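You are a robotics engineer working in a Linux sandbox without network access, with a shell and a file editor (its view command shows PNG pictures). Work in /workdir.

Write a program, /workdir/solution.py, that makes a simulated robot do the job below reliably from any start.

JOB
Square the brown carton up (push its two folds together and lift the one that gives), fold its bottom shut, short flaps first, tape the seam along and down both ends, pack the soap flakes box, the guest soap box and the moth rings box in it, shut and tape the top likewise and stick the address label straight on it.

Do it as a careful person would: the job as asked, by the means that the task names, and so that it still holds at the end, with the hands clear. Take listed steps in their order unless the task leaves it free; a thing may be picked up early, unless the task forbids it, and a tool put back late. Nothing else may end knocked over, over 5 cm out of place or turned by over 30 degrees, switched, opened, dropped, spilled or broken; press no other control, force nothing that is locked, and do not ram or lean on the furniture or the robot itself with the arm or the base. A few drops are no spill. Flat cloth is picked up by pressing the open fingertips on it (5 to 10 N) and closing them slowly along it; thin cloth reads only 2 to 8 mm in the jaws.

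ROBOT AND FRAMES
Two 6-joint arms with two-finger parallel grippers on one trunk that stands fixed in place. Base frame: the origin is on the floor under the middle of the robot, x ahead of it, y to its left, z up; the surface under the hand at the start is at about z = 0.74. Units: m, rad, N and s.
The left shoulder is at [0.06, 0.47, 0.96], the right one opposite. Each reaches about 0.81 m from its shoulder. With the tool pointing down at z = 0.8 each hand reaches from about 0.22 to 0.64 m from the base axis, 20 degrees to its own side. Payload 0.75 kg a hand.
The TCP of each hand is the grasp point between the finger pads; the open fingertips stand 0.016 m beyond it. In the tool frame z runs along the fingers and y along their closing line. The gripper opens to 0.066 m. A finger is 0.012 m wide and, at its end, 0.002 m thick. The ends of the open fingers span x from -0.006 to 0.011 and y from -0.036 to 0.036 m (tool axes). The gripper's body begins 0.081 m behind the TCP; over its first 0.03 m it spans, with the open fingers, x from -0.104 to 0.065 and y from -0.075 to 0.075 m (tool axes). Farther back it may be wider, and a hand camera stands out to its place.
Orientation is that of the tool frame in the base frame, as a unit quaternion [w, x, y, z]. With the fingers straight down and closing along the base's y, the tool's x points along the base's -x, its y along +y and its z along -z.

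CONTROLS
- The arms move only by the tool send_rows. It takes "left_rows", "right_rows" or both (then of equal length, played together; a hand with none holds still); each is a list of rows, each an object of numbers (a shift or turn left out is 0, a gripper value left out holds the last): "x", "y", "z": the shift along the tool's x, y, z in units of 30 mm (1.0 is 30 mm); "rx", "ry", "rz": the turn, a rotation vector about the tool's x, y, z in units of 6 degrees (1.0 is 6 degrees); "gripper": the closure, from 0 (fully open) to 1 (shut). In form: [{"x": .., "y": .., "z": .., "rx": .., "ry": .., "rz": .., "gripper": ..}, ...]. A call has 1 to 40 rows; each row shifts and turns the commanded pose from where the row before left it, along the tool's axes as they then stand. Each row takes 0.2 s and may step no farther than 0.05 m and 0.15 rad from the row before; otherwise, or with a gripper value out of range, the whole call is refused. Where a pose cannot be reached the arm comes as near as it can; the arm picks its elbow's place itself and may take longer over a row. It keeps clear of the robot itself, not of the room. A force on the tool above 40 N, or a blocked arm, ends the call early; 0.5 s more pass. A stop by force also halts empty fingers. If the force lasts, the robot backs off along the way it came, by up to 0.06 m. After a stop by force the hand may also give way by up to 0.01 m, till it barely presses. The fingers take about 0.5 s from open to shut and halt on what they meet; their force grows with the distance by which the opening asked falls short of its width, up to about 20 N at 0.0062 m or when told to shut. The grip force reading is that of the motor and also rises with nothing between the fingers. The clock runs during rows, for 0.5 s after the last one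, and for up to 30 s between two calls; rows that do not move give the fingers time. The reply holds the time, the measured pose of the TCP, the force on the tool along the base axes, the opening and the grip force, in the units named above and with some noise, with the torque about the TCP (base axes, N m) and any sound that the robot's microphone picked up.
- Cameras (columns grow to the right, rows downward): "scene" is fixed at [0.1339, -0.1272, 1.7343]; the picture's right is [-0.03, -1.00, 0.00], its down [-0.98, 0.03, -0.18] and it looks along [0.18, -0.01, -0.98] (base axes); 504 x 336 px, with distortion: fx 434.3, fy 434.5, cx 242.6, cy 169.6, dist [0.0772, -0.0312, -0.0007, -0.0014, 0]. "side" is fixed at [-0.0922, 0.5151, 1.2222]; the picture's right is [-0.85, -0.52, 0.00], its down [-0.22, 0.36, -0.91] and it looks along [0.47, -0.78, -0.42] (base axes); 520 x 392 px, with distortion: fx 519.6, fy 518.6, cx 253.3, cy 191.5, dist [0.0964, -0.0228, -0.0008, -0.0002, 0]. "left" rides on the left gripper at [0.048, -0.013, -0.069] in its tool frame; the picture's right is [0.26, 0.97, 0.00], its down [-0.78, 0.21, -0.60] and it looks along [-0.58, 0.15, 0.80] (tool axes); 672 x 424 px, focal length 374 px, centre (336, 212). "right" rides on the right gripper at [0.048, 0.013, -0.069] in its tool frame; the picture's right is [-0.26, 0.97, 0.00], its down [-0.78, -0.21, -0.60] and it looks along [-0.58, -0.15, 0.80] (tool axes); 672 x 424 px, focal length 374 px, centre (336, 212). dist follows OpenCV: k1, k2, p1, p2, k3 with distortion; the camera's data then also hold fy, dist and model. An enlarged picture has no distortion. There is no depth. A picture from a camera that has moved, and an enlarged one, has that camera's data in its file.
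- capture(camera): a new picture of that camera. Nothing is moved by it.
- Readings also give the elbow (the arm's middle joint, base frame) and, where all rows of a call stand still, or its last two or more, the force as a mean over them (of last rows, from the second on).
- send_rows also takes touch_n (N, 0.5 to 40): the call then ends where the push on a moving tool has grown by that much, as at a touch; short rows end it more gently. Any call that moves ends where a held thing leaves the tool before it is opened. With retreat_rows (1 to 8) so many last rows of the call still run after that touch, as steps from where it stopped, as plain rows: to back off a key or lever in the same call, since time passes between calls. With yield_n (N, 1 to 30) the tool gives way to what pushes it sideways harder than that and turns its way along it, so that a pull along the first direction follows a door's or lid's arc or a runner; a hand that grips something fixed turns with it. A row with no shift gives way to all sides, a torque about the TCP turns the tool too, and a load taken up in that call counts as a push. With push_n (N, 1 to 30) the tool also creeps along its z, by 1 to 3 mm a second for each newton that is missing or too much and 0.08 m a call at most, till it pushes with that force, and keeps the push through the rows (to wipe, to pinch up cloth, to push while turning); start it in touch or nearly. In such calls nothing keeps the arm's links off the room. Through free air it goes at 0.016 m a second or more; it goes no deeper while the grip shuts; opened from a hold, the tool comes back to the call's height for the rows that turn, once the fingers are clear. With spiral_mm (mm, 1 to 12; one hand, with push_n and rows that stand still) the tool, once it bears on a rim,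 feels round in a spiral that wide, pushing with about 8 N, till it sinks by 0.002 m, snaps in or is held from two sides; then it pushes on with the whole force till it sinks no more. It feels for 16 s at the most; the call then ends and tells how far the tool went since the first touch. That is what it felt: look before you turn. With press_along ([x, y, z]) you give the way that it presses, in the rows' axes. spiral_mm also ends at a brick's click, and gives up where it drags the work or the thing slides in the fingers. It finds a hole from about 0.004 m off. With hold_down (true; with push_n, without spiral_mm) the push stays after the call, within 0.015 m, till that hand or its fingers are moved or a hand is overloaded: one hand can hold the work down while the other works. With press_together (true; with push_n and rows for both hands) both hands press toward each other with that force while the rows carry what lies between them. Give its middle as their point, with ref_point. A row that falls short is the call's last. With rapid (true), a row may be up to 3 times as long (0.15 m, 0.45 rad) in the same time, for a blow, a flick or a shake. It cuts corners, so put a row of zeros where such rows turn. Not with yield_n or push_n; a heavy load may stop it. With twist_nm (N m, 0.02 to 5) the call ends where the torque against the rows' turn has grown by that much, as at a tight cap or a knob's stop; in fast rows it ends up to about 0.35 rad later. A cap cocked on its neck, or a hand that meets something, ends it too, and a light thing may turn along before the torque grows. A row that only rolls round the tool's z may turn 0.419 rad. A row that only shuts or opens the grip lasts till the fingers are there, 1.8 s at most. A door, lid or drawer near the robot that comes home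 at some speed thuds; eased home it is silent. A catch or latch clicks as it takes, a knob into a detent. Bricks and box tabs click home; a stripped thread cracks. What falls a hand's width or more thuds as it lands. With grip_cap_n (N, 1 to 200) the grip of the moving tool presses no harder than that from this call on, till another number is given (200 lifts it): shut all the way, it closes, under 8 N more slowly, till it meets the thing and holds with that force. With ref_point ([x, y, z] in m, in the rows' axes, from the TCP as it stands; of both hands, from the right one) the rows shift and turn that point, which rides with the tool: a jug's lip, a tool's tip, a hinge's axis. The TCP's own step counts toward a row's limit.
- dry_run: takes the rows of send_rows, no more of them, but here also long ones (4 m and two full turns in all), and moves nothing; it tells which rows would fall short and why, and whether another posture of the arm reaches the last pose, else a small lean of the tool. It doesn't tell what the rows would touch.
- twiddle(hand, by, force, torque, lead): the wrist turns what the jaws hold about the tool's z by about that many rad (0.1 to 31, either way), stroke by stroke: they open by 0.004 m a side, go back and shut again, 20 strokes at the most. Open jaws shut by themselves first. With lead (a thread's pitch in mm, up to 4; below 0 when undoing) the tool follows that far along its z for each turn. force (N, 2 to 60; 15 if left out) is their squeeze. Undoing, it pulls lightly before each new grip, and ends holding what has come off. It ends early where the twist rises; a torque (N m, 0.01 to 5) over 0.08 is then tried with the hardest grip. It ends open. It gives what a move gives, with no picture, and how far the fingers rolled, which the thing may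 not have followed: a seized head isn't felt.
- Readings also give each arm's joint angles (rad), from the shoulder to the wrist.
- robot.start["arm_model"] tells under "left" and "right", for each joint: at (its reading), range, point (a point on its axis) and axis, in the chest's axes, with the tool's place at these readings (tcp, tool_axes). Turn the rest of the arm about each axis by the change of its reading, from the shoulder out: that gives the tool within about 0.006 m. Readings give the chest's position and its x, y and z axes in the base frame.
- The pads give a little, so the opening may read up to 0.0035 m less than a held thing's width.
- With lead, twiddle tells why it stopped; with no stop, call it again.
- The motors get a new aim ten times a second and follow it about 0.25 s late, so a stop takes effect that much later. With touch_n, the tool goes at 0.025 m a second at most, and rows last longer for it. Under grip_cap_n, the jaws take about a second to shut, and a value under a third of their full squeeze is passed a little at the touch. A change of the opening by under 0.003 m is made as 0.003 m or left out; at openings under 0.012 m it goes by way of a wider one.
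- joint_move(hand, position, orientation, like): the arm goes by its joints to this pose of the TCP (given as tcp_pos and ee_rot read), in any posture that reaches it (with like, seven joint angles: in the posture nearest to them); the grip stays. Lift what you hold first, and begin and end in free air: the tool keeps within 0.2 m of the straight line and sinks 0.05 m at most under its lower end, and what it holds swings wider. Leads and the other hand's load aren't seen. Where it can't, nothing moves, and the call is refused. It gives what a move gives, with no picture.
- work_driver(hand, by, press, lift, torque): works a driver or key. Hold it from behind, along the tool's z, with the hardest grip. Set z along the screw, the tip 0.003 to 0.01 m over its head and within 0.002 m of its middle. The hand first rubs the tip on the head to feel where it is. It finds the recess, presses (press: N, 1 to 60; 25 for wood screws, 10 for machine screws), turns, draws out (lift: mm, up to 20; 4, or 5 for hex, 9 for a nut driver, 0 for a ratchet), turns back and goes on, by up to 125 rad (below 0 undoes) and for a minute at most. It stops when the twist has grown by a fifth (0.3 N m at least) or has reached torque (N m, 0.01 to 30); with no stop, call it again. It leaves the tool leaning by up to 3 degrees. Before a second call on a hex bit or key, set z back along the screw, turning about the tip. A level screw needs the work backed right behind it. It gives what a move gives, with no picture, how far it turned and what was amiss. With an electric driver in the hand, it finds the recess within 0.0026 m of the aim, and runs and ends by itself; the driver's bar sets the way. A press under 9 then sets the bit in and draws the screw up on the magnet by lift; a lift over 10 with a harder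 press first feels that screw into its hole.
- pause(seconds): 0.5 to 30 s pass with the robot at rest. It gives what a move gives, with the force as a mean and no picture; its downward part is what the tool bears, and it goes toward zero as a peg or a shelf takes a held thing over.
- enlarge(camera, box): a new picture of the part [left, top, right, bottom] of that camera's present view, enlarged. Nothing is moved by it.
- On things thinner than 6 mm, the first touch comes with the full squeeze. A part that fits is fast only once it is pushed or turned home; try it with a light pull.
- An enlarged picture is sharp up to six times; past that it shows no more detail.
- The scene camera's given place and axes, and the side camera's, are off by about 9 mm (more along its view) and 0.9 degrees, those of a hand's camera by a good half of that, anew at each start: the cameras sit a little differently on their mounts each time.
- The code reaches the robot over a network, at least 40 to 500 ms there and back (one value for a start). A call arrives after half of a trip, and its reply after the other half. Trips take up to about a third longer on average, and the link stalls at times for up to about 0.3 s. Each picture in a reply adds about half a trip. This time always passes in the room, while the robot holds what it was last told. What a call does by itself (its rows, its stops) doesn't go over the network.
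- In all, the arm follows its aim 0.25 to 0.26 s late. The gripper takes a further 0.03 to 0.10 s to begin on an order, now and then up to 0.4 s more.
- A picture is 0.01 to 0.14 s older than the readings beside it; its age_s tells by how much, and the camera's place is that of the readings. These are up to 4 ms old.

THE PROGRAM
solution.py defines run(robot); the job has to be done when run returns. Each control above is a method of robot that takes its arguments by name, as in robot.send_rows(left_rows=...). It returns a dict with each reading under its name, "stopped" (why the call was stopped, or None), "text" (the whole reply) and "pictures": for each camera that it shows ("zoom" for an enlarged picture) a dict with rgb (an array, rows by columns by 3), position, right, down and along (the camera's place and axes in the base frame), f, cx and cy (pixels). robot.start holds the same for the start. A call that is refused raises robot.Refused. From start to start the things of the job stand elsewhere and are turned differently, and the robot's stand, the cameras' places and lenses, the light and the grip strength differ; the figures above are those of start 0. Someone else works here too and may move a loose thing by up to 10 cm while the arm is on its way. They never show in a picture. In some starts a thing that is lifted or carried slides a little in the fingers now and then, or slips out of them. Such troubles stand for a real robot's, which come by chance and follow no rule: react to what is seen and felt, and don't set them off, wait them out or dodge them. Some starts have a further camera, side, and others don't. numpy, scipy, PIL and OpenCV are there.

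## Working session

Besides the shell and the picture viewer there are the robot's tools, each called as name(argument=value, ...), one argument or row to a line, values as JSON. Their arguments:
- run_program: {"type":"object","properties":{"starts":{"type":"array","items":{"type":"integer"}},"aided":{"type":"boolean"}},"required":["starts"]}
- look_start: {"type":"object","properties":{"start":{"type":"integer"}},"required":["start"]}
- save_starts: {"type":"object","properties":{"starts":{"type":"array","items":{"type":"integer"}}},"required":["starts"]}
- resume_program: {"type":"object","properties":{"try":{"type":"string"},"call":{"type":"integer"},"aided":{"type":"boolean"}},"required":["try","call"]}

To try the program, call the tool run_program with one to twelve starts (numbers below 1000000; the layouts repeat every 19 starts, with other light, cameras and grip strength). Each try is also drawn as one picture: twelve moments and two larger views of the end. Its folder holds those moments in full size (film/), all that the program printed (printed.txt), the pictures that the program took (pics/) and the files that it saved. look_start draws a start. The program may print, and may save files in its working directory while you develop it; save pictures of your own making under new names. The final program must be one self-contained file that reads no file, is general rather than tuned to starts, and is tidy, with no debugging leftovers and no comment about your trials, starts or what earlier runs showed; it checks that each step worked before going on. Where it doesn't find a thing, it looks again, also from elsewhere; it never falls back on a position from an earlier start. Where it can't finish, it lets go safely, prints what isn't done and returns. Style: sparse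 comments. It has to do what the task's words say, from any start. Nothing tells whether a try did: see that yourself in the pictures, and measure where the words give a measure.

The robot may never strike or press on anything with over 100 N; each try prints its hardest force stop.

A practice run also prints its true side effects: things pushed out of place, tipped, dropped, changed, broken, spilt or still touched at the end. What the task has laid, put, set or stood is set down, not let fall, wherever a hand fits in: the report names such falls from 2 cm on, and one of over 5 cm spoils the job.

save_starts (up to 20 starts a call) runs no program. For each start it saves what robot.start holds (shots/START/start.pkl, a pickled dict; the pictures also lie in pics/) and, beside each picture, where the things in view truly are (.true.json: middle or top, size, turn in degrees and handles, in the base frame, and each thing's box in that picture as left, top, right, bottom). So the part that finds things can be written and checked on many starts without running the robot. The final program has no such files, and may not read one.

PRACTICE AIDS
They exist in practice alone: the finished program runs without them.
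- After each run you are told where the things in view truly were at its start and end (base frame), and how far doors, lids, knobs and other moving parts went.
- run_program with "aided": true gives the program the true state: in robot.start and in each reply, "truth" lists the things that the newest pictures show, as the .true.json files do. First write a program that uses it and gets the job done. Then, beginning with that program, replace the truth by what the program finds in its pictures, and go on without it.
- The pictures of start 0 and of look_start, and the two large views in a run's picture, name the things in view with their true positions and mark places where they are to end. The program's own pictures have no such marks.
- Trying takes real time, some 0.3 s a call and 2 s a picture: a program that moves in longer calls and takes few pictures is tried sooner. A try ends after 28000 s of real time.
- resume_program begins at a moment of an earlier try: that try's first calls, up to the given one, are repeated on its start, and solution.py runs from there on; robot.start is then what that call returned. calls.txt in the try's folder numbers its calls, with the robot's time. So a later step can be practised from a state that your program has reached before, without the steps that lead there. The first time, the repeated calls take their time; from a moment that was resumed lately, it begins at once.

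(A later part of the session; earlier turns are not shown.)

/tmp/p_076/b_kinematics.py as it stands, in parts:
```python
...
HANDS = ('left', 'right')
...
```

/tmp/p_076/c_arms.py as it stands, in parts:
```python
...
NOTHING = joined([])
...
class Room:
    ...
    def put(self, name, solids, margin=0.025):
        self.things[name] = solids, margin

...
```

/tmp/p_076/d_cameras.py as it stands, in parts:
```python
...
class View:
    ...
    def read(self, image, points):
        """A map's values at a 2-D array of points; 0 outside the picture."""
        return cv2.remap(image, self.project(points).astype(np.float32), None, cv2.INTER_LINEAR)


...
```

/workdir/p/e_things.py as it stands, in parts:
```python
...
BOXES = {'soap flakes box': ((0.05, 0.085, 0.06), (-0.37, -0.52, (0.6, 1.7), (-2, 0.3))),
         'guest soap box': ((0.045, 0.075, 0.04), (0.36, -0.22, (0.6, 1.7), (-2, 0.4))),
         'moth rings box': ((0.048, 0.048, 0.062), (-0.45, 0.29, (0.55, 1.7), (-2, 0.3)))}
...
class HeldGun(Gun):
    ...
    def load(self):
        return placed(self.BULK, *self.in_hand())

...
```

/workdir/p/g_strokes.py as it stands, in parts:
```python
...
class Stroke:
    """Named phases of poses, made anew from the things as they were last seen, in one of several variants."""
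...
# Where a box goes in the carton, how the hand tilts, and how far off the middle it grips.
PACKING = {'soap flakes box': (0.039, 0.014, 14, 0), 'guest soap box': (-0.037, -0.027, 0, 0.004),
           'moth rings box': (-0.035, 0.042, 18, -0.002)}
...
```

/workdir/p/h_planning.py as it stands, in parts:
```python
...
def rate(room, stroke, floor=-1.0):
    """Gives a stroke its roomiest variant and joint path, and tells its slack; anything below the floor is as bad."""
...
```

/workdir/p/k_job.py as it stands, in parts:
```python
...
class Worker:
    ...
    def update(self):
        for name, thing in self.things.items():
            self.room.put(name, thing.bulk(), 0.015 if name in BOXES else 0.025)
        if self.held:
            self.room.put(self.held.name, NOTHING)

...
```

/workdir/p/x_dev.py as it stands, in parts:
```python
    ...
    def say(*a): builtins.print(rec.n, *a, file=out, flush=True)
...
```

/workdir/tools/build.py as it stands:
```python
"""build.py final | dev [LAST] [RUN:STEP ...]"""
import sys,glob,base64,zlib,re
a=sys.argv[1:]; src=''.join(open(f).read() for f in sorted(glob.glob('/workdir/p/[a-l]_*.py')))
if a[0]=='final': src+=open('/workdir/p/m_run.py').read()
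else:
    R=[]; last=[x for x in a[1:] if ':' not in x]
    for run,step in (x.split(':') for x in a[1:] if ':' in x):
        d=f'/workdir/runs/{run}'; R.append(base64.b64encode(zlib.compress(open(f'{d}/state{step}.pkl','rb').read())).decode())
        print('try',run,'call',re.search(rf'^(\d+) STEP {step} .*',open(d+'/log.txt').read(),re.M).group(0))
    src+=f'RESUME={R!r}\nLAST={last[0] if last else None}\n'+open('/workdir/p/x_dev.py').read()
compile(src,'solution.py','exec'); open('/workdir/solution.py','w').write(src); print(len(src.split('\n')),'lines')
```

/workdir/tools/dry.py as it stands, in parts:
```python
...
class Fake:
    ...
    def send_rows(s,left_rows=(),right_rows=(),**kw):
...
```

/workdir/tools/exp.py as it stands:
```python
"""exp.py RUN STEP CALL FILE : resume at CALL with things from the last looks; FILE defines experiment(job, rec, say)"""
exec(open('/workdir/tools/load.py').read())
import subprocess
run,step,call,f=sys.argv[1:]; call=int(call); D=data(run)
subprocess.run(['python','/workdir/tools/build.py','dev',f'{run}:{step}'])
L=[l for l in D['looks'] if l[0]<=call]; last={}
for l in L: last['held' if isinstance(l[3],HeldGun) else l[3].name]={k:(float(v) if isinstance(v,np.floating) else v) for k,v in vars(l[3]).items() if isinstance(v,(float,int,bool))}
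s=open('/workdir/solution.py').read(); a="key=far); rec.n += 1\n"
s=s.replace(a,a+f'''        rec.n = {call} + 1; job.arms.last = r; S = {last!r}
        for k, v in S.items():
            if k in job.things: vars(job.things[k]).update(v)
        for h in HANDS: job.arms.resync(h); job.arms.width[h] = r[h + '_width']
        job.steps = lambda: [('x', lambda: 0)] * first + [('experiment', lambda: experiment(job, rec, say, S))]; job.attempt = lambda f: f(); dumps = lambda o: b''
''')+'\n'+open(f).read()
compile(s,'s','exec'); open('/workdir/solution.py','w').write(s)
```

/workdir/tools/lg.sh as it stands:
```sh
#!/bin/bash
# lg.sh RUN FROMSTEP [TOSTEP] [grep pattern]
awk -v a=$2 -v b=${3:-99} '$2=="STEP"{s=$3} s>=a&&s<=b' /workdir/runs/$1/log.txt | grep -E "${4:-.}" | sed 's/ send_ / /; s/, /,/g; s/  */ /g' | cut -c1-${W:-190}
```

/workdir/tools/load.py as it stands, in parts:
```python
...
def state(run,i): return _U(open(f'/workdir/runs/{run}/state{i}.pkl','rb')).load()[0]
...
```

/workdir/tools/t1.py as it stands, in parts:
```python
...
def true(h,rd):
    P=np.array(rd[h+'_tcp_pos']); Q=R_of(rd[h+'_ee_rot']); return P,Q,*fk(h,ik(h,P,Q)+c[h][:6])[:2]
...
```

```bash
cd /workdir; cat p/h_planning.py; grep -E "LOOK|NOTE|STOP|SEEK|RECOV|FAIL|STEP|READY" runs/083_start13/log.txt | cut -c1-200 | head -40
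```

```text
# ---------------------------------------------------------------- choosing variants and places

Choice = collections.namedtuple('Choice', 'thing slack needs cost')


def rate(room, stroke, floor=-1.0):
    """Gives a stroke its roomiest variant and joint path, and tells its slack; anything below the floor is as bad."""
    hand, tool, best = stroke.hand, stroke.tool(), floor
    stroke.path = None
    for rank, variant in enumerate(stroke.make.variants):
        cap = stroke.enough * (1 - stroke.make.cost * rank)
        if best >= cap:
            break
        phases = stroke.phases(variant)
        poses, cap = [pose for phase in phases.values() for pose in phase], min(cap, stroke.kept_apart(phases))
        for q in postures(hand, fill({hand: poses}, 0.04, 0.3)[hand]):
            q -= 2 * np.pi * np.round((q.max(0) + q.min(0)) / (4 * np.pi))
            if min(cap, spare_reach(q - room.arms.offset[hand])) > best:
                slack = min(cap, room.slack(hand, thinned(q), tool, stroke.touches())) - 0.0001 * (q[0, 4] < 0)
                if slack > best:
                    best, stroke.variant, stroke.path = slack, variant, q
    stroke.slack = best
    return best


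def thinned(q, spacing=0.025):
    way = np.r_[0, np.cumsum(norm(np.diff(q, axis=0) * LEVER))]
    return q[np.r_[np.unique(way // spacing, return_index=True)[1], -1]]


def rate_all(room, needs, floor=-1.0, order=None):
    """The least slack among needs: strokes, solids that the carton sweeps, or plain numbers."""
    least, order = ENOUGH, order or list(range(len(needs)))
    for i in list(order):
        need = needs[i]
        least = min(least, rate(room, need, floor) if isinstance(need, Stroke) else
                    room.spare(need, ('carton',)) if isinstance(need, np.ndarray) else need)
        if least <= floor:
            order.insert(0, order.pop(order.index(i)))
            break
    return least


def best_of(room, options, needs, found=None):
    """The best of (cost, option) pairs by the slack of what each needs, less its cost."""
    best, orders = found or Choice(None, -1.0, [], 0), {}
    for cost, option in sorted(options, key=lambda pair: pair[0]):
        if ENOUGH - 0.003 - cost <= best.slack - best.cost:
            break
        wanted, floor = needs(option), best.slack - best.cost + cost
        slack = rate_all(room, wanted, floor, orders.setdefault(len(wanted), list(range(len(wanted)))))
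        if slack > floor + 1e-9:
            best = Choice(option, slack, wanted, cost)
    if best.thing is None:
        raise Trouble('no place within reach')
    return best


def best_place(room, wish, needs, turning=1):
    """Searches around a wished place, from coarse to fine."""
    def around(centre, xs, ys, turns):
        for dx, dy, turn in itertools.product(xs, ys, np.unique(turning * turns)):
            thing = centre.but(x=centre.x + dx, y=centre.y + dy, yaw=centre.yaw + turn)
            yield 0.04 * norm(thing.at() - wish.at()) + 0.0002 * abs(thing.yaw - wish.yaw), thing
    best = best_of(room, around(wish, sweep(-0.048, 0.072, 0.024), sweep(-0.105, 0.105, 0.035), vec(0, -12, 12)), needs)
    for size in (1, 1, 0.5):
        best = best_of(room, around(best.thing, *(size * vec(0, -step, step) for step in (0.01, 0.016, 6))), needs, best)
    return best


def on_table(room, carton):
    return corners(carton.solids()[::3])[..., 0].min() - room.near_edge - 0.008


def needs_to_square(room, c):
    square = c.but(wall=90)
    return [on_table(room, c), joined([c.solids(), square.solids(), c.but(wall=45).solids()]),
            Stroke(brace, 'left', square), Stroke(lift_fold, 'right', c), Stroke(stop_fold, 'left', c)]


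def needs_to_shut(room, c):
    return [on_table(room, c), c.solids(), *(Stroke(make, 'left', c) for make in (pinch_long, hold_short, hold_long)),
            *(Stroke(make, 'right', c) for make in (span_shorts, push_long))]


def needs_to_pack(room, c):
    boxes = [Box(name=name, size=size, x=0.35, y=0.3, yaw=-90) for name, (size, _) in BOXES.items()]
    return [c.flaps(-58, -58).solids(), *(Stroke(pack_box, 'left', box, c) for box in boxes), *needs_to_shut(room, c.flaps(-26, -23)),
            *(Stroke(make, hand, c) for make in (spread_long, spread_short) for hand in HANDS)]


def needs_to_tape(room, c):
    held = HeldGun(z=0.016)
    return [on_table(room, c), c.solids(), Stroke(tape_right, 'right', c, held), Stroke(tape_left, 'right', c, held),
            Stroke(hold_edge, 'left', c), Stroke(hold_end, 'left', c)]


def clamping(start, via, end, turn):
    return [Stroke(carry, hand, start, via, end, turn) for hand in HANDS]


def needs_to_carry(start, via, end, turn):
    return [carry_sweep(start, via, end, turn), *clamping(start, via, end, turn)]


def needs_to_shift(room, make, hands, start, end):
    """For one of the ways to move the carton without turning it over."""
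    if make is carry:
        return needs_to_carry(start, start, end, 0)
    spare = [room.spare(c.solids(), ('carton', 'platform')) for c in sliding(start, end)]
    return [min(spare[2:]) - min(spare[0] - 0.008, 0.006), *(Stroke(make, hand, start, end) for hand in hands)]


def label_spot(c):
    return Label(x=c.at(0, LABEL_SIDE)[0], y=c.at(0, LABEL_SIDE)[1], z=c.z, height=c.height + 0.0035, yaw=c.yaw - 90)


def needs_to_label(room, c, label):
    return [on_table(room, c), c.solids(), Stroke(take_label, 'left', label, c), Stroke(press_label, 'right', c, label_spot(c))]


def plan_places(room, flat, label):
    """A choice of where the carton is to be for each step."""
    plan = {}
    inverted = flat.but(lying=False, wall=90, legs=0).flaps(0, 0)
    upright = inverted.but(legs=90)

    def choose(name, carton, x, y, needs):
        plan[name] = best_place(room, carton.but(x=x, y=y, yaw=-90), needs)
        return plan[name].thing
    shut = choose('bottom', inverted.but(wall=84, left=44), 0.335, -0.02, lambda c: needs_to_shut(room, c))
    lying = choose('square', flat.but(lying=True, wall=2, legs=0).flaps(0, 0), 0.35, -0.03,
                   lambda c: needs_to_square(room, c) + clamping(c.but(wall=85), shut, shut, 90)).but(wall=85, left=45)
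    choose('stand', lying, *lying.towards(shut, 0.5).at()[:2], lambda via: needs_to_carry(lying, via, shut, 90))
    pack = choose('top', upright, 0.335, -0.02, lambda c: needs_to_pack(room, c))
    taped = choose('bottom tape', inverted.flaps(90, 90), 0.33, -0.14, lambda c: needs_to_tape(room, c))
    choose('turn over', taped, 0.34, -0.1, lambda via: needs_to_carry(via, via, pack, 180))
    taped = choose('top tape', upright.flaps(90, 90), 0.33, -0.14, lambda c: needs_to_tape(room, c))
    choose('label', taped, taped.x, taped.y, lambda c: needs_to_label(room, c, label))
    return plan


def swept(needs):
    """What the needs pass through near the table."""
    solids = joined(need if isinstance(need, np.ndarray) else arm_shape(need.hand, thinned(need.path), need.tool()).reshape(-1, 5, 3)
                    for need in needs if not isinstance(need, float))
    return solids[corners(solids)[..., 2].min(1) < TABLE + 0.11]


def parking(room, box, carton, busy):
    """A choice of a spot where a box is out of the way of what is busy, and from where it can be packed."""
    def options():
        for x, y, yaw in itertools.product(sweep(room.near_edge + 0.04, 0.62, 0.025), sweep(0.1, room.left_edge - 0.04, 0.025),
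                                           (-90, 0, -180, -45, -135, 90)):
            yield 0.01 * math.hypot(x - 0.35, y - 0.3), box.but(x=x, y=y, yaw=yaw)

    def needs(spot):
        solids = spot.solids()
        x, y, _ = corners(solids)[0].T
        return [min(x.min() - room.near_edge, room.left_edge - y.max()) - 0.005, gaps(solids[None], busy).min() - 0.015,
                room.spare(solids, (box.name,)) - 0.015, Stroke(park_box, 'left', spot, spot), Stroke(pack_box, 'left', spot, carton)]
    return best_of(room, options(), needs)


0 STEP 0 find the things clock 0 real 0
86 STEP 1 stand the boxes aside clock 143 real 133
87 READY park_box left {'tilt': 0, 'side': 45} 15
90 LOOK#0 moth rings box 275,3,15.4 -> 275,3,14.4 share 0.74 sl | T [0.275, 0.005, 0.771] -74.0 t0
94 LOOK#1 moth rings box 275,3,14.4 -> 275,3,15.9 share 0.79 sl | T [0.275, 0.005, 0.771] -74.0 t0
107 LOOK#2 moth rings box 524,321,-45.0 -> 525,323,-46.1 share 0.72 sl | T [0.524, 0.326, 0.771] -135.0 t0
109 READY park_box left {'tilt': 15, 'side': -45} 14
112 LOOK#3 guest soap box 411,57,77.2 -> 410,57,77.8 share 0.83 sl | T [0.41, 0.059, 0.76] 78.0 t0
116 LOOK#4 guest soap box 410,57,77.8 -> 410,57,77.9 share 0.82 sl | T [0.41, 0.059, 0.76] 78.0 t0
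129 LOOK#5 guest soap box 524,223,0.0 -> 525,224,0.3 share 0.88 sl | T [0.523, 0.227, 0.76] -180.0 t0
129 READY park_box left {'tilt': 0, 'side': 45} -1000
129 NOTE to park_box no room for the left hand to work; trying again
147 READY watch left {'side': 0, 'steep': 48, 'flip': 1} 15
150 READY watch right {'side': 25, 'steep': 48, 'flip': -1} 13
159 LOOK#6 carton 400,-293,-105.1 w2 n0 r0 f0 l0 -> 400,-293,-104.9 w2 n0 r0 f0 l0 share 0.96 s | T [0.403, -0.29, 0.742] -105.0 t0 w2/? F? R? B? L0
160 READY watch left {'side': 0, 'steep': 48, 'flip': -1} 15
161 READY watch right {'side': 0, 'steep': 48, 'flip': 1} 15
165 LOOK#7 carton 400,-293,-104.9 w2 n0 r0 f0 l0 -> 401,-293,-105.1 w2 n0 r0 f0 l0 share 0.99 slr | T [0.403, -0.29, 0.742] -105.0 t0 w2/2 F0 R-0 B0 L0
165 READY park_box left {'tilt': 0, 'side': 45} -1000
165 NOTE to park_box no room for the left hand to work; trying again
182 READY watch left {'side': 0, 'steep': 48, 'flip': 1} 15
185 READY watch right {'side': 25, 'steep': 48, 'flip': -1} 13
194 LOOK#8 carton 400,-293,-105.1 w2 n0 r0 f0 l0 -> 400,-293,-104.9 w2 n0 r0 f0 l0 share 0.96 s | T [0.403, -0.29, 0.742] -105.0 t0 w2/? F? R? B? L?
195 READY watch left {'side': 0, 'steep': 48, 'flip': -1} 15
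196 READY watch right {'side': 0, 'steep': 48, 'flip': 1} 15
200 LOOK#9 carton 400,-293,-104.9 w2 n0 r0 f0 l0 -> 401,-293,-105.0 w2 n0 r0 f0 l0 share 0.99 slr | T [0.403, -0.29, 0.742] -105.0 t0 w2/2 F0 R-0 B0 L0
200 READY park_box left {'tilt': 0, 'side': 45} -1000
200 NOTE to park_box no room for the left hand to work; trying again
217 READY watch left {'side': 0, 'steep': 48, 'flip': 1} 15
220 READY watch right {'side': 25, 'steep': 48, 'flip': -1} 13
229 LOOK#10 carton 400,-293,-105.1 w2 n0 r0 f0 l0 -> 400,-293,-104.9 w2 n0 r0 f0 l0 share 0.96 s | T [0.403, -0.29, 0.742] -105.0 t0 w2/? F? R? B? L?
230 READY watch left {'side': 0, 'steep': 48, 'flip': -1} 15
231 READY watch right {'side': 0, 'steep': 48, 'flip': 1} 15
235 LOOK#11 carton 400,-293,-104.9 w2 n0 r0 f0 l0 -> 401,-293,-105.1 w2 n0 r0 f0 l0 share 0.99 slr | T [0.403, -0.29, 0.742] -105.0 t0 w2/2 F0 R-0 B0 L0
235 READY park_box left {'tilt': 0, 'side': 45} -1000
235 NOTE to park_box no room for the left hand to work; trying again
252 READY watch left {'side': 0, 'steep': 48, 'flip': 1} 15
255 READY watch right {'side': 25, 'steep': 48, 'flip': -1} 13
264 LOOK#12 carton 400,-293,-105.1 w2 n0 r0 f0 l0 -> 400,-293,-104.9 w2 n0 r0 f0 l0 share 0.96 s | T [0.403, -0.29, 0.742] -105.0 t0 w2/? F? R? B? L?
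265 READY watch left {'side': 0, 'steep': 48, 'flip': -1} 15
```

```bash
cd /workdir; cat tools/load.py | head -40; cat > /tmp/t20.py <<'E'
exec(open('/workdir/tools/load.py').read())
import json,glob
job=state('083_start13',1)[0] if isinstance(state('083_start13',1),tuple) else state('083_start13',1)
job.update(); b=job.things['soap flakes box']; print(vars(b))
for n in BOXES:
    if n!=b.name: job.room.put(n,NOTHING)
for h in HANDS:
    s=Stroke(park_box,h,b,b); print(h,rate(job.room,s),s.variant)
ys=[]
for f in sorted(glob.glob('/workdir/shots/*/pics/000_scene.true.json')):
    T=json.load(open(f)); T=T if isinstance(T,list) else T.get('things',T)
    ys.append([(round(t['centre'][0],2),round(t['centre'][1],2)) for t in T if t['name'] in BOXES])
print(sorted([p for y in ys for p in y],key=lambda p:p[1])[:14])
E
OMP_NUM_THREADS=1 python /tmp/t20.py 2>&1 | tail -8 | cut -c1-400
```

```text
import pickle,glob,json,sys,time
from PIL import Image
exec(''.join(open(f).read() for f in sorted(glob.glob('/workdir/p/[a-j]_*.py'))))
np.set_printoptions(precision=3,suppress=True,linewidth=200)
def pic_files(d): return sorted((f for f in glob.glob(f'{d}/pics/*.png') if not f.split('/')[-1].startswith('000_')),key=lambda f:int(f.split('/')[-1].split('_')[0]))
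def load_view(f,shot,fix):
    n,name,given,shape=shot[:4]
    p=json.load(open(f[:-3]+'json')); p['rgb']=np.array(Image.open(f).convert('RGB'))
    return View(name,p,given,fix[name],shape,None)
def load_survey(s):
    d=sorted(glob.glob(f'/workdir/runs/*_start{s}/survey.pkl'))[-1][:-11]; shots,fix,cloud,truth=pickle.load(open(d+'/survey.pkl','rb'))
    V=[load_view(f,x,fix) for f,x in zip(pic_files(d),shots)]
    for n in fix:
        w=table_tint([v for v in V if v.name==n])
        for v in V:
            if v.name==n: v.white=w
    return V,fix,cloud,truth
def sheet(ims,cols,out='/workdir/view/a.png',scale=1):
    h=max(i.shape[0] for i in ims); w=max(i.shape[1] for i in ims); M=np.zeros((h*-(-len(ims)//cols),w*cols,3),np.uint8)
    for k,i in enumerate(ims):
        if i.ndim==2: i=np.dstack([i]*3)
        M[k//cols*h:k//cols*h+i.shape[0],k%cols*w:k%cols*w+i.shape[1]]=i
    Image.fromarray(cv2.resize(M,None,fx=scale,fy=scale,interpolation=cv2.INTER_AREA)).save(out)
def draw(view,*things,colour=(0,255,0)):
    im=view.rgb.copy()
    for t in things:
        e=Edges(t,view,0.006)
        for p,sil in zip(view.project(e.points),e.outer): cv2.circle(im,tuple(int(round(a)) for a in p),0,colour if sil else (255,255,0),-1)
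    return im
def load_things(s):
    T,leaflet,edges,fix=pickle.load(open(f'/workdir/shots/{s}/things.pkl','rb'))
    return {n:globals()[c](**v) for n,(c,v) in T.items()},leaflet,edges,fix
def make_room(s):
    exec(open('/workdir/tools/dry.py').read(),D:={})
    things,leaflet,edges,fix=load_things(s); arms=Arms(D['Fake'](globals(),s)); room=Room(arms)
    for h in HANDS: arms.offset[h]=fix[h][6:]
    room.near_edge,room.left_edge=edges; room.put('leaflet',leaflet)
    for n in('label feeder','tape gun'): room.put(n,things[n].bulk())
    return room,things
exec(''.join(open(f).read() for f in sorted(glob.glob('/workdir/p/[k-l]_*.py'))))
{'name': 'soap flakes box', 'size': (0.05, 0.085, 0.06), 'colours': [(-0.37, -0.52, (0.6, 1.7), (-2, 0.3))], 'x': np.float64(0.413141931913199), 'y': np.float64(-0.046352656224415215), 'yaw': np.float64(-66.77233543040145), 'z': np.float64(0.7409446080378241)}
left -1.0 {'tilt': 0, 'side': 45}
right 0.015 {'tilt': 0, 'side': 45}
[(0.4, -0.05), (0.4, -0.05), (0.41, -0.04), (0.41, -0.04), (0.31, 0.01), (0.28, 0.01), (0.31, 0.01), (0.28, 0.01), (0.39, 0.03), (0.39, 0.03), (0.41, 0.04), (0.41, 0.04), (0.23, 0.05), (0.3, 0.05)]
```

```bash
cd /workdir; cat p/e_things.py
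```

```text
# ---------------------------------------------------------------- models of the things

# A colour is a hue relative to the table's, the range of its strength, and the range of its brightness.
CARD = (0.19, 0.24, (0.75, 2.5), (-2.2, 0.4))
RED = (0.94, 0.0, (0.55, 1.3), (-2.2, 0.2))
ORANGE = (0.38, 0.65, (0.7, 1.4), (-2, 0.2))
WHITE = (-0.02, -0.06, (0, 1.5), (0.16, 1))
DARK = (-0.08, -0.12, (0, 2), (-3, -0.8))
BOXES = {'soap flakes box': ((0.05, 0.085, 0.06), (-0.37, -0.52, (0.6, 1.7), (-2, 0.3))),
         'guest soap box': ((0.045, 0.075, 0.04), (0.36, -0.22, (0.6, 1.7), (-2, 0.4))),
         'moth rings box': ((0.048, 0.048, 0.062), (-0.45, 0.29, (0.55, 1.7), (-2, 0.3)))}
LENGTH, WIDTH, HEIGHT, FLAP, BOARD = 0.21, 0.15, 0.096, 0.0755, 0.003
SIDES = {'near': -Y, 'right': X, 'far': Y, 'left': -X}
PLACE = dict(x=0.008, y=0.008, yaw=4)


class Thing:
    """A model that can be fitted to pictures: a shape(), a colour for each of its solids, a place and a turn.

    z is the level of what it stands on, height that of its origin above it; doubts are the values that a look may change.
    """
    x = y = yaw = height = 0.0
    z, doubts = TABLE, PLACE

    def __init__(self, **values):
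        vars(self).update(values)

    def but(self, **values):
        return type(self)(**{**vars(self), **values})

    def become(self, other, **values):
        vars(self).update(vars(other), **values)

    @property
    def axes(self):
        return np.array([self.ex, self.ey, Z]).T

    @property
    def ex(self):
        return vec(cos(self.yaw), sin(self.yaw), 0)

    @property
    def ey(self):
        return vec(-sin(self.yaw), cos(self.yaw), 0)

    def at(self, x=0.0, y=0.0, z=0.0):
        return vec(self.x, self.y, self.z + self.height) + self.axes @ vec(x, y, z)

    def solids(self):
        return placed(self.shape(), self.at(), self.axes)

    def bulk(self):
        return self.solids()

    def screen(self):
        """Parts that are not fitted but hide others."""
        return NOTHING

    def middle(self):
        return self.solids()[:, 0].mean(0)

    def distance(self, other):
        return norm(corners(self.solids()) - corners(other.solids())).mean()

    def variants(self):
        """How the thing may lie when it has to be looked for anew."""
        return [self]

    def towards(self, other, share):
        return self.but(**{key: getattr(self, key) + share * (getattr(other, key) - getattr(self, key))
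                           for key in ('x', 'y', 'yaw')})


class Box(Thing):
    """Its x runs across the faces by which it is gripped."""

    def shape(self):
        return solid(self.size[2] / 2 * Z, vec(*self.size) / 2)

    def variants(self):
        sizes = dict.fromkeys((*sorted(np.delete(self.size, up)), self.size[up]) for up in (2, 1, 0))
        return [self.but(size=size, yaw=self.yaw + turn, height=0.0) for size in sizes for turn in (0, 90)]


class Label(Thing):
    name, colours, height = 'address label', [WHITE], 0.075

    def shape(self):
        return solid(0 * Z, (0.0382, 0.0575, 0.0002))


class Feeder(Label):
    """With the label on it, which juts out along -y."""
    name, colours = 'label feeder', [WHITE, DARK]

    def shape(self):
        return joined([super().shape(), block((-0.059, -0.0236, -0.0005), (0.059, 0.0828, -0.075))])


def disc(centre, radius, half, n):
    return joined(solid(centre, (radius, radius * math.tan(math.pi / 2 / n), half), rot(Z, 180 * k / n)) for k in range(n))


GUN_HANDLE = 0.023


class Gun(Thing):
    """Its origin is the middle of the handle; x points ahead, and the roller lies toward -y unless it is flipped over."""
    name, colours, flipped = 'tape gun', [RED] + [ORANGE] * 6 + [RED] * 4, False
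    HANDLE, ROLL, ROLLER = solid(0 * Z, (0.0643, 0.0096, 0.0143)), vec(0.1238, 0.0275, 0), vec(0.229, -0.035, 0)
    SHAPE = joined([HANDLE, disc(ROLL, 0.052, 0.024, 6), disc(ROLL, 0.0355, 0.025, 4)])
    BULK = joined([HANDLE, disc(ROLL, 0.052, 0.029, 4), solid(vec(0.187, -0.021, 0), (0.057, 0.014, 0.029), rot(Z, -18))])

    @property
    def height(self):
        return 0.023 if self.flipped else 0.029

    def shape(self):
        return placed(self.SHAPE, 0 * Z, rot(X, 180 * self.flipped))

    def bulk(self):
        return placed(self.BULK, self.at(), self.axes @ rot(X, 180 * self.flipped))

    def screen(self):
        return placed(block((0.028, -0.031, 0.026), (0.16, 0.025, 0.028)), self.at(), self.axes) if self.flipped else NOTHING

    def variants(self):
        return [self.but(yaw=yaw, flipped=flipped) for flipped in (False, True) for yaw in range(-150, 181, 30)]


class HeldGun(Gun):
    """The gun hanging from the right hand: x, y, z are in the tool's frame; it swings about y and gives about x."""
    z = swing = give = 0.0
    tool, doubts = (0 * Z, np.eye(3)), dict(x=0.002, z=0.005, swing=4, give=2)

    def in_hand(self):
        return vec(self.x, self.y, self.z), rot(Y, -self.swing) @ rot(X, -self.give) @ rot(Y, -90)

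    def load(self):
        return placed(self.BULK, *self.in_hand())

    def solids(self):
        return placed(placed(self.shape(), *self.in_hand()), *self.tool)


@functools.lru_cache(64)
def carton_shape(lying, wall, legs, *flaps):
    slant = vec(cos(wall), sin(wall), 0)
    first = vec(-LENGTH / 2, BOARD, 0) if lying else -LENGTH / 2 * X - WIDTH / 2 * slant
    folds = [first, first + LENGTH * X, first + LENGTH * X + WIDTH * slant, first + WIDTH * slant, first]
    upper = HEIGHT / 2 if lying else 0
    parts = []
    for side, flap, a, b in zip(SIDES, flaps, folds, folds[1:]):
        along, long = unit(b - a), side in ('near', 'far')
        out, half = cross(along, Z), norm(b - a) / 2
        middle = (a + b) / 2 + out * BOARD / 2 + (upper - HEIGHT / 2) * Z
        parts.append(solid(middle, (half + BOARD * long, BOARD / 2, HEIGHT / 2), np.column_stack([along, out, Z])))
        for up, angle in ((Z, flap), (-Z, legs)):
            way = up * cos(angle) - out * sin(angle)
            hinge = middle + up * (HEIGHT / 2 - (0 if long else 0.0035))
            parts.append(solid(hinge + way * FLAP / 2, (half - 0.001, BOARD / 2, FLAP / 2),
                               np.column_stack([along, cross(way, along), way])))
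    return placed(joined(parts), 0 * Z, rot(X, 90 * lying))


class Carton(Thing):
    """x points to the right. Lying, the origin is on the table under the lowest wall; standing, amid the upper opening.

    The named flaps are those of the end being worked on, from 0 (straight on) to 90 (folded); legs are the other four.
    """
    name, colours = 'carton', [CARD] * 12
    lying, wall, legs = True, 2.0, 0.0
    near = right = far = left = 0.0

    @property
    def height(self):
        return 0 if self.lying else 0.098 if self.legs else 0.172

    @property
    def doubts(self):
        if self.lying:
            return PLACE if self.wall < 6 else dict(PLACE, wall=5, left=8) if self.wall > 70 else dict(PLACE, wall=5)
        return dict(PLACE, wall=3, **dict.fromkeys(SIDES, 8))

    def variants(self):
        return [self.but(wall=wall, left=44 * (wall == 84)) for wall in (2, 12, 25, 38, 50, 65, 84)] if self.lying else [self]

    def shape(self):
        return carton_shape(self.lying, self.wall, self.legs, self.near, self.right, self.far, self.left)

    def screen(self):
        return solid(self.at(z=-0.065), (0.104, 0.074, 0.03), self.axes) if self.legs else NOTHING

    def flaps(self, shorts, longs):
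        return self.but(left=shorts, right=shorts, near=longs, far=longs)

    def holds(self, thing):
        return not self.lying and (np.abs((thing.at() - self.at()) @ self.axes)[:2] < (LENGTH / 2, WIDTH / 2)).all()

    def out(self, side):
        return self.axes @ SIDES[side]

    def on_flap(self, side, angle, reach, off=0.0):
        """A point of a flap's outer face at a fold angle, reach from the crease and off above the face."""
        half, drop = ((WIDTH + BOARD) / 2, 0) if side in ('near', 'far') else ((LENGTH + BOARD) / 2, 0.0035)
        off += 0.0017
        return (self.at(z=reach * cos(angle) + off * sin(angle) - drop)
                + self.out(side) * (half - reach * sin(angle) + off * cos(angle)))
```

```bash
cd /workdir; W=220 tools/lg.sh 083_start17 440 500 '.' | head -50
```

```text
(no output)
```

View /workdir/runs/083_start17/film.png

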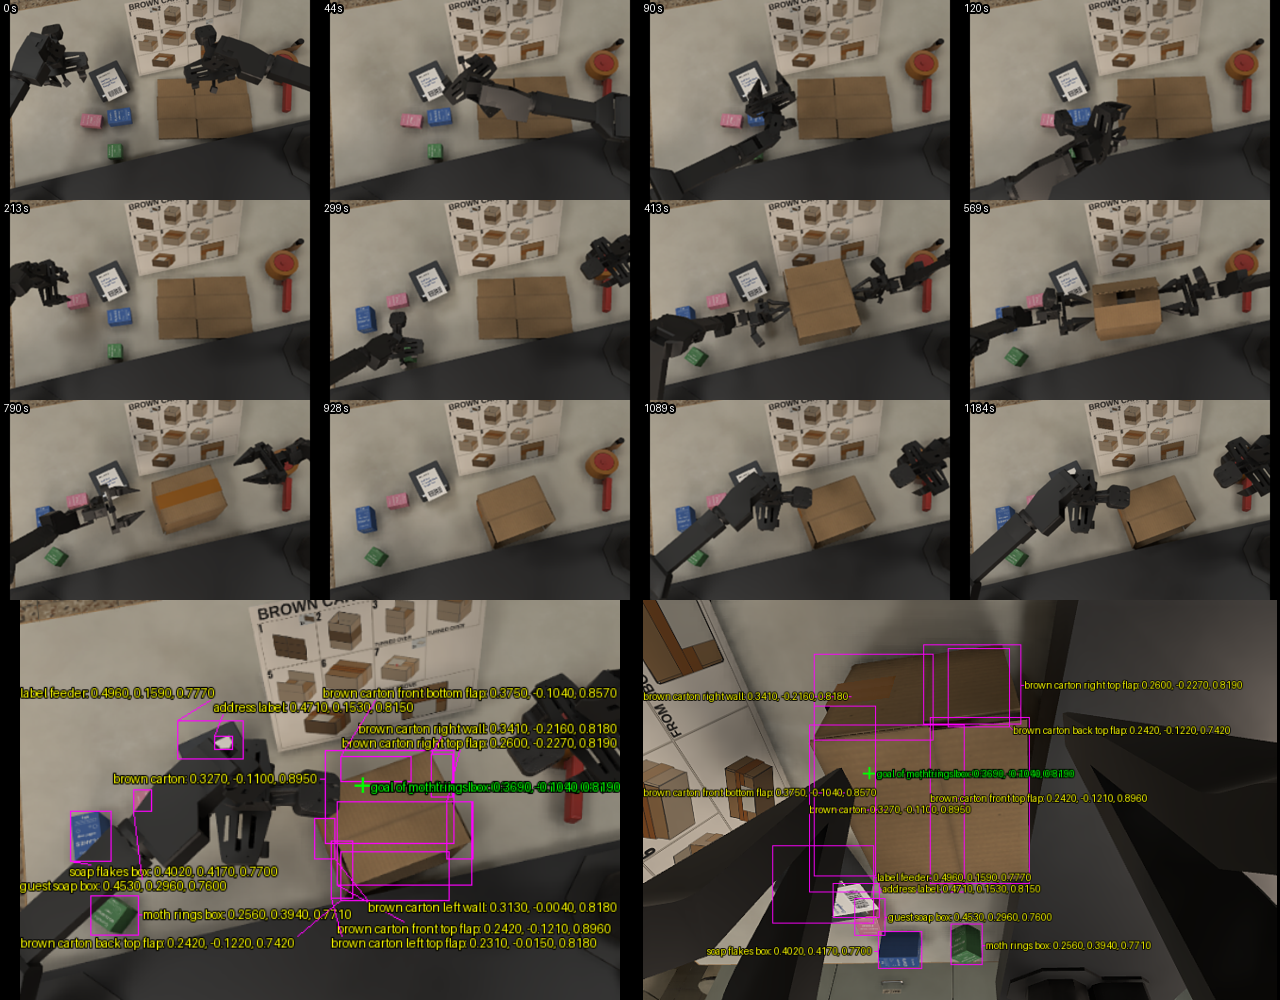

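```bash
cd /workdir; awk '$1>=445 && $1<=475' runs/083_start17/log.txt | cut -c1-230; grep -h -E "carry\.(clamp|lift|go|lower)" runs/083_start{4,9,15,18}/log.txt | cut -c1-120 | head -70
```

```text
447 LOOK#42 carton 340,-100,-84.0 w89 n87 r94 f95 l88 -> 338,-101,-84.5 w89 n90 r94 f97 l88 share 0.89 sl | T [0.261, -0.108, 0.864] -85.0 t90 w90/90 F90 R90 B90 L90
448    to carry send_ L[-2, 1, 2] w65.9
449    to carry send_ R[1, -2, 3] w65.5
450    to carry joint R[1, 0, 3] w65.5
451    to carry send_ R[-6, 1, 2] w65.5
451 READY carry left {'twist': 36, 'tilt': 7, 'sign': 1} 1 carry right {'twist': -18, 'tilt': 7, 'sign': 1} 15
455 LOOK#43 carton 338,-101,-84.5 w89 n90 r94 f97 l88 -> 338,-101,-84.2 w89 n91 r94 f95 l87 share 0.92 slr | T [0.261, -0.108, 0.864] -85.0 t90 w90/90 F90 R90 B90 L90
456    carry.near send_ L[-3, 4, 4] w65.9 R[-4, -1, 4] w65.5
457    carry.clamp send_ L[-4, 14, 6] w65.9 R[-4, -10, 4] w65.9
458    carry.clamp send_ L[-4, 16, 4] w65.9 R[-3, -13, 4] w65.9
459    carry.clamp send_ L[-3, 20, 6] w65.9 R[-3, -18, 5] w65.9
460    carry.clamp send_ L[-5, 26, 9] w65.9 R[-3, -23, 5] w65.9
461    carry.lift send_ L[4, 11, -6] w65.9 R[5, -13, -9] w65.7
462    carry.go send_ L[1, 16, -3] w65.9 R[5, -18, -14] w65.9
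462 STOP send_rows None ["left hand out of reach, approached as far as the arm can: row 23 (row 23: the arm would meet the robot's body; short by 0.003 m and 0.052 rad)"]
462 NOTE carry.go a hand was stopped; trying again
463    recover joint R[0, -8, -5] w65.9
464    recover send_ R[5, 1, -5] w65.5
465    recover joint L[0, 0, -4] w65.9
466    recover send_ L[3, -4, -7] w65.9
466 STOP send_rows None ["left hand out of reach, approached as far as the arm can: row 4 (row 4: the arm would meet the robot's body; short by 0.007 m and 0.0 rad)"]
466 NOTE recover a hand was stopped; trying again
466 REFUSED joint_move it found no way there; nothing moved
467    recover send_ L[3, -2, -6] w65.9
468    recover joint L[3, -4, -7] w65.9
469    recover send_ L[0, -1, -5] w65.9
470    recover send_ R[1, 0, -3] w65.5
471    recover joint R[1, 0, -4] w65.5
472    recover send_ R[-1, -1, -5] w65.5
473    recover send_ L[2, 0, 0] w65.9
474    recover send_ R[0, -1, -4] w65.5
216    carry.clamp send_ L[-6, 14, 7] w65.7 R[-6, -13, 6] w65.9
217    carry.clamp send_ L[-4, 16, 5] w65.7 R[-5, -16, 6] w65.9
218    carry.clamp send_ L[-6, 21, 7] w65.7 R[-7, -19, 8] w65.9
219    carry.clamp send_ L[-6, 23, 7] w65.7 R[-8, -23, 7] w65.9
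220    carry.clamp send_ L[-5, 26, 7] w65.7 R[-6, -26, 8] w65.9
221    carry.lift send_ L[5, 16, -10] w65.5 R[4, -15, -6] w65.9
222    carry.go send_ L[4, 16, -8] w65.7 R[6, -20, -5] w65.9
223    carry.lower send_ L[-6, 24, 5] w65.7 R[-4, -23, 4] w65.9
300    carry.clamp send_ L[-7, 22, 7] w65.9 R[-7, -21, 6] w65.5
301    carry.clamp send_ L[-7, 28, 9] w65.9 R[-6, -26, 7] w65.5
302    carry.lift send_ L[7, 15, -8] w65.7 R[5, -15, -8] w65.3
303    carry.go send_ L[-4, 20, 4] w65.9 R[4, -13, -6] w65.3
304    carry.lower send_ L[-2, 20, 5] w65.7 R[-7, -14, 4] w65.5
412    carry.clamp send_ L[-4, 20, 7] w65.9 R[-6, -14, 2] w65.5
413    carry.clamp send_ L[-4, 23, 5] w65.9 R[-6, -17, 3] w65.5
414    carry.clamp send_ L[-3, 26, 6] w65.9 R[-8, -22, 3] w65.5
415    carry.lift send_ L[10, 9, -8] w65.9 R[2, -15, -8] w65.5
416    carry.go send_ L[-6, 23, 4] w65.7 R[-5, -17, 4] w65.5
417    carry.go send_ L[4, 16, -8] w65.7 R[-5, -24, 5] w65.3
418    carry.lower send_ L[-4, 26, 5] w65.7 R[-5, -25, 6] w65.5
600    carry.clamp send_ L[-9, 25, 10] w65.9 R[-7, -24, 9] w65.9
601    carry.lift send_ L[3, 10, -11] w65.3 R[5, -10, -9] w65.3
602    carry.go send_ L[-6, 18, 4] w65.3 R[5, -10, -9] w65.3
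603    carry.lower send_ L[-7, 22, 10] w65.7 R[-4, -15, 8] w65.9
216    carry.clamp send_ L[-6, 17, 6] w65.5 R[-2, -12, 5] w65.9
217    carry.clamp send_ L[-6, 20, 8] w65.5 R[-4, -17, 6] w65.9
218    carry.clamp send_ L[-6, 24, 8] w65.5 R[-5, -22, 7] w65.9
219    carry.lift send_ L[4, 11, -9] w65.5 R[4, -14, -7] w65.9
220    carry.go send_ L[2, 9, -8] w65.9 R[-3, -16, 4] w65.9
221    carry.lower send_ L[-6, 18, 5] w65.9 R[-3, -19, 5] w65.9
297    carry.clamp send_ L[-6, 24, 7] w65.9 R[-6, -22, 8] w65.9
298    carry.clamp send_ L[-7, 30, 8] w65.9 R[-5, -28, 7] w65.5
299    carry.lift send_ L[5, 15, -7] w65.9 R[3, -18, -7] w65.1
300    carry.go send_ L[-3, 18, 3] w65.9 R[3, -12, -8] w65.1
301    carry.lower send_ L[-2, 22, 5] w65.9 R[-6, -16, 5] w65.5
404    carry.clamp send_ L[-4, 18, 5] w65.9 R[-6, -15, 3] w65.9
405    carry.clamp send_ L[-4, 24, 5] w65.9 R[-8, -19, 5] w65.9
406    carry.clamp send_ L[-4, 26, 7] w65.9 R[-8, -21, 4] w65.9
407    carry.lift send_ L[9, 10, -7] w65.9 R[2, -17, -7] w65.9
408    carry.go send_ L[5, 12, -7] w65.5 R[-5, -19, 3] w65.9
409    carry.lower send_ L[-5, 28, 7] w65.9 R[-5, -25, 5] w65.9
426    carry.clamp send_ L[-7, 23, 8] w65.9 R[-4, -19, 6] w65.9
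427    carry.clamp send_ L[-9, 26, 9] w65.9 R[-4, -23, 5] w65.9
428    carry.lift send_ L[6, 6, -7] w65.9 R[3, -11, -6] w65.9
429    carry.go send_ L[4, 8, -6] w65.9 R[-4, -13, 6] w65.9
430    carry.go send_ L[3, 11, -9] w65.9 R[-4, -18, 5] w65.9
431    carry.lower send_ L[-4, 19, 3] w65.9 R[-4, -20, 6] w65.9
668    carry.clamp send_ L[-1, 16, 6] w65.9 R[-8, -19, 9] w65.9
669    carry.clamp send_ L[-6, 25, 9] w65.9 R[-7, -24, 11] w65.9
670    carry.lift send_ L[5, 11, -11] w65.9 R[2, -11, -10] w65.9
671    carry.go send_ L[-4, 15, 3] w65.9 R[-4, -9, -8] w65.9
672    carry.lower send_ L[-3, 17, 7] w65.9 R[-6, -12, 7] w65.9
935    carry.clamp send_ L[-4, 15, 6] w65.5 R[-5, -13, 6] w65.9
936    carry.clamp send_ L[-3, 18, 7] w65.5 R[-8, -17, 7] w65.9
937    carry.clamp send_ L[-4, 21, 6] w65.9 R[-7, -19, 6] w65.9
938    carry.clamp send_ L[-4, 22, 9] w65.9 R[-9, -22, 8] w65.9
939    carry.clamp send_ L[-3, 25, 9] w65.9 R[-8, -23, 8] w65.9
940    carry.lift send_ L[7, 12, -7] w65.5 R[2, -17, -12] w65.9
941    carry.go send_ L[7, 13, -7] w65.5 R[1, -18, -10] w65.9
942    carry.lower send_ L[-2, 28, 9] w65.9 R[-9, -25, 9] w65.9
952    carry.clamp send_ L[-3, 13, 5] w65.9 R[-4, -12, 6] w65.9
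953    carry.clamp send_ L[-3, 17, 6] w65.9 R[-8, -16, 9] w65.9
954    carry.clamp send_ L[-6, 23, 9] w65.9 R[-8, -22, 7] w65.9
955    carry.clamp send_ L[-5, 27, 9] w65.9 R[-7, -26, 8] w65.9
956    carry.lift send_ L[8, 10, -7] w65.9 R[2, -14, -12] w65.9
957    carry.go send_ L[6, 12, -9] w65.9 R[-6, -14, 0] w65.9
958    carry.lower send_ L[-3, 28, 11] w64.8 R[-5, -24, 7] w65.9
968    carry.clamp send_ L[-3, 13, 6] w65.9 R[-7, -12, 8] w65.9
969    carry.clamp send_ L[-2, 16, 6] w65.9 R[-8, -15, 10] w65.9
970    carry.clamp send_ L[-3, 21, 7] w65.9 R[-7, -20, 10] w65.9
```

```bash
cd /workdir; cat p/b_kinematics.py | sed -n 1,107p; cat > /tmp/e3.py <<'E'
def experiment(job, rec, say, S):
    a = job.arms
    def rep(n): say('EXP', n, *(np.round(a.last[h + k], 4) for h in HANDS for k in ('_tcp_pos', '_wrist_force')), a.last['left_ee_rot'])
    rep('start')
    a.last = rec.send_rows(left_rows=[{}] * 3, right_rows=[{}] * 3); rep('zero')
    a.last = rec.send_rows(left_rows=[{'x': 0.01}] * 3, right_rows=[{'x': 0.01}] * 3); rep('tiny')
E
python tools/exp.py 083_start17 6 462 /tmp/e3.py | tail -1; sed -n 455,466p runs/083_start17/calls.txt | cut -c1-150
```

```text
# ---------------------------------------------------------------- the robot's shape and kinematics

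HANDS = ('left', 'right')
SIDE = {'left': -1, 'right': 1}
OTHER = {'left': 'right', 'right': 'left'}
SHOULDER = {'left': vec(0.06, 0.47, 0.96), 'right': vec(0.06, -0.47, 0.96)}
LOW = vec(-3.054, -1.815, 0.24, -3.054, -1.8326, -3.054)
HIGH = vec(3.054, 1.2217, 3.1067, 3.054, 2.199, 3.054)
LEVER = vec(0.6, 0.6, 0.45, 0.2, 0.22, 0.11)
OPEN = 0.066
DOWN = np.diag([-1., 1., -1.])
PLATFORM = block((-0.4, -0.7, 0.6), (0.175, 0.7, 0.832))
UPPER_ARM = joined([block((-0.025, -0.05, 0.06), (0.025, 0.05, 0.31)), block((0, -0.055, 0.27), (0.09, 0.055, 0.33))])
FOREARM = joined([block((-0.028, -0.05, -0.02), (0.028, 0.05, 0.2)), block((-0.03, -0.04, 0.2), (0.03, 0.04, 0.32))])
FINGER_CUTS = (0, 0.007, 0.016, 0.028, 0.043, 0.06, 0.091)
ARM_PARTS, BODY_PARTS, FINGER_PARTS = 4, 5, 2 * (len(FINGER_CUTS) - 1)


def spin(axis, angle):
    R = np.zeros(np.shape(angle) + (3, 3))
    i, j = (axis + 1) % 3, (axis + 2) % 3
    R[..., axis, axis] = 1
    R[..., i, i] = R[..., j, j] = np.cos(angle)
    R[..., j, i] = np.sin(angle)
    R[..., i, j] = -R[..., j, i]
    return R


def links(hand, q):
    upper = spin(2, SIDE[hand] * q[..., 0]) @ spin(1, q[..., 1])
    elbow = SHOULDER[hand] + upper @ vec(0.06, 0, 0.3)
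    fore = upper @ spin(1, q[..., 2])
    tool = fore @ spin(2, SIDE[hand] * q[..., 3]) @ spin(1, q[..., 4]) @ spin(2, SIDE[hand] * q[..., 5])
    return (SHOULDER[hand], upper), (elbow, fore), (elbow + 0.3 * fore[..., 2] + 0.2 * tool[..., 2], tool)


def forward(hand, q):
    return links(hand, q)[2]


def jacobian(hand, q):
    p, R = forward(hand, q + 1e-4 * np.eye(7, 6, -1))
    dR = R[1:] @ R[0].T
    return np.vstack([(p[1:] - p[0]).T, dR[:, 2, 1], dR[:, 0, 2], dR[:, 1, 0]]) / 1e-4


def postures(hand, poses):
    """The continuous joint paths through a dense list of poses; none if one is out of reach."""
    p, R = (np.array(part) for part in zip(*poses))
    wrist = p - 0.2 * R[:, :, 2] - SHOULDER[hand]
    far, upper, kink = norm(wrist), math.hypot(0.06, 0.3), math.atan2(0.06, 0.3)
    if far.max() > upper + 0.3 - 1e-4 or far.min() < 0.05:
        return []
    waist = np.arctan2(wrist[:, 1], wrist[:, 0])
    lift = (np.arctan2(norm(wrist[:, :2]), wrist[:, 2]) - kink
            - np.arccos((upper ** 2 + far ** 2 - 0.09) / (2 * upper * far)))
    bend = np.pi + kink - np.arccos((upper ** 2 + 0.09 - far ** 2) / (0.6 * upper))
    M = np.swapaxes(spin(2, waist) @ spin(1, lift + bend), 1, 2) @ R
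    g, out = SIDE[hand], []
    for flip in (1, -1):
        q = np.column_stack([g * waist, lift, bend, g * np.arctan2(flip * M[:, 1, 2], flip * M[:, 0, 2]),
                             flip * np.arccos(np.clip(M[:, 2, 2], -1, 1)),
                             g * np.arctan2(flip * M[:, 2, 1], -flip * M[:, 2, 0])])
        out.append(np.unwrap(q, axis=0))
    return out


def nearest_posture(hand, poses, like):
    paths = [q + 2 * np.pi * np.round((like - q[0]) / (2 * np.pi)) for q in postures(hand, poses)]
    return min(paths, key=lambda q: np.abs(q[0] - like).sum(), default=None)


def joint_room(q):
    """Least distance of read joint angles from their limits and from the wrist's singularity."""
    return min((q - LOW).min(), (HIGH - q).min(), np.abs(q[..., 4]).min() - 0.1)


def spare_reach(q):
    """What the arm has left, in metres, before it is stretched or a joint is at a limit."""
    stretch = math.sqrt(0.1836 + 0.18356 * math.cos(q[..., 2].min() - 0.197))
    return min(0.606 - stretch, 0.15 * (joint_room(q) - 0.03))


def hand_shape(hand, width):
    y = SIDE[hand] * 0.013
    parts = [block((-0.033, -0.035, -0.225), (0.03, 0.035, -0.1)),
             block((-0.033, -0.075, -0.1), (0.027, 0.075, -0.075)),
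             block((0.035, y - 0.011, -0.088), (0.057, y + 0.011, -0.068)),
             block((-0.104, -0.022, -0.125), (-0.055, 0.022, -0.085)),
             block((-0.055, -0.02, -0.125), (-0.03, 0.02, -0.1))]
    for near, far in zip(FINGER_CUTS, FINGER_CUTS[1:]):
        d = min(0.064, 0.3 * near + 0.7 * far)
        parts += [block((-0.001 - 0.42 * d, s * (width / 2 + 0.087 * near), 0.016 - far),
                        (0.008 + 0.31 * d, s * (width / 2 + 0.002 + 0.42 * d), 0.016 - near)) for s in (-1, 1)]
    return joined(parts)


def arm_shape(hand, q, tool_shape):
    upper, fore, tool = links(hand, q)
    return np.concatenate([placed(UPPER_ARM, *upper), placed(FOREARM, *fore), placed(tool_shape, *tool)], axis=-3)


def tip_at(point, axes, y=0.0, x=0.0035, depth=0.0):
    """The tool pose that puts a place at the fingers' ends on a point."""
    return point - axes @ vec(x, y, 0.016 - depth), axes


2623 lines
455 791.7 s capture
456 794.3 s send_rows
457 796.5 s send_rows
458 797.7 s send_rows
459 798.9 s send_rows
460 800.1 s send_rows
461 801.7 s send_rows
462 806.9 s send_rows
463 807.7 s joint_move
464 811.3 s send_rows
465 812.1 s joint_move
466 813.5 s send_rows
```

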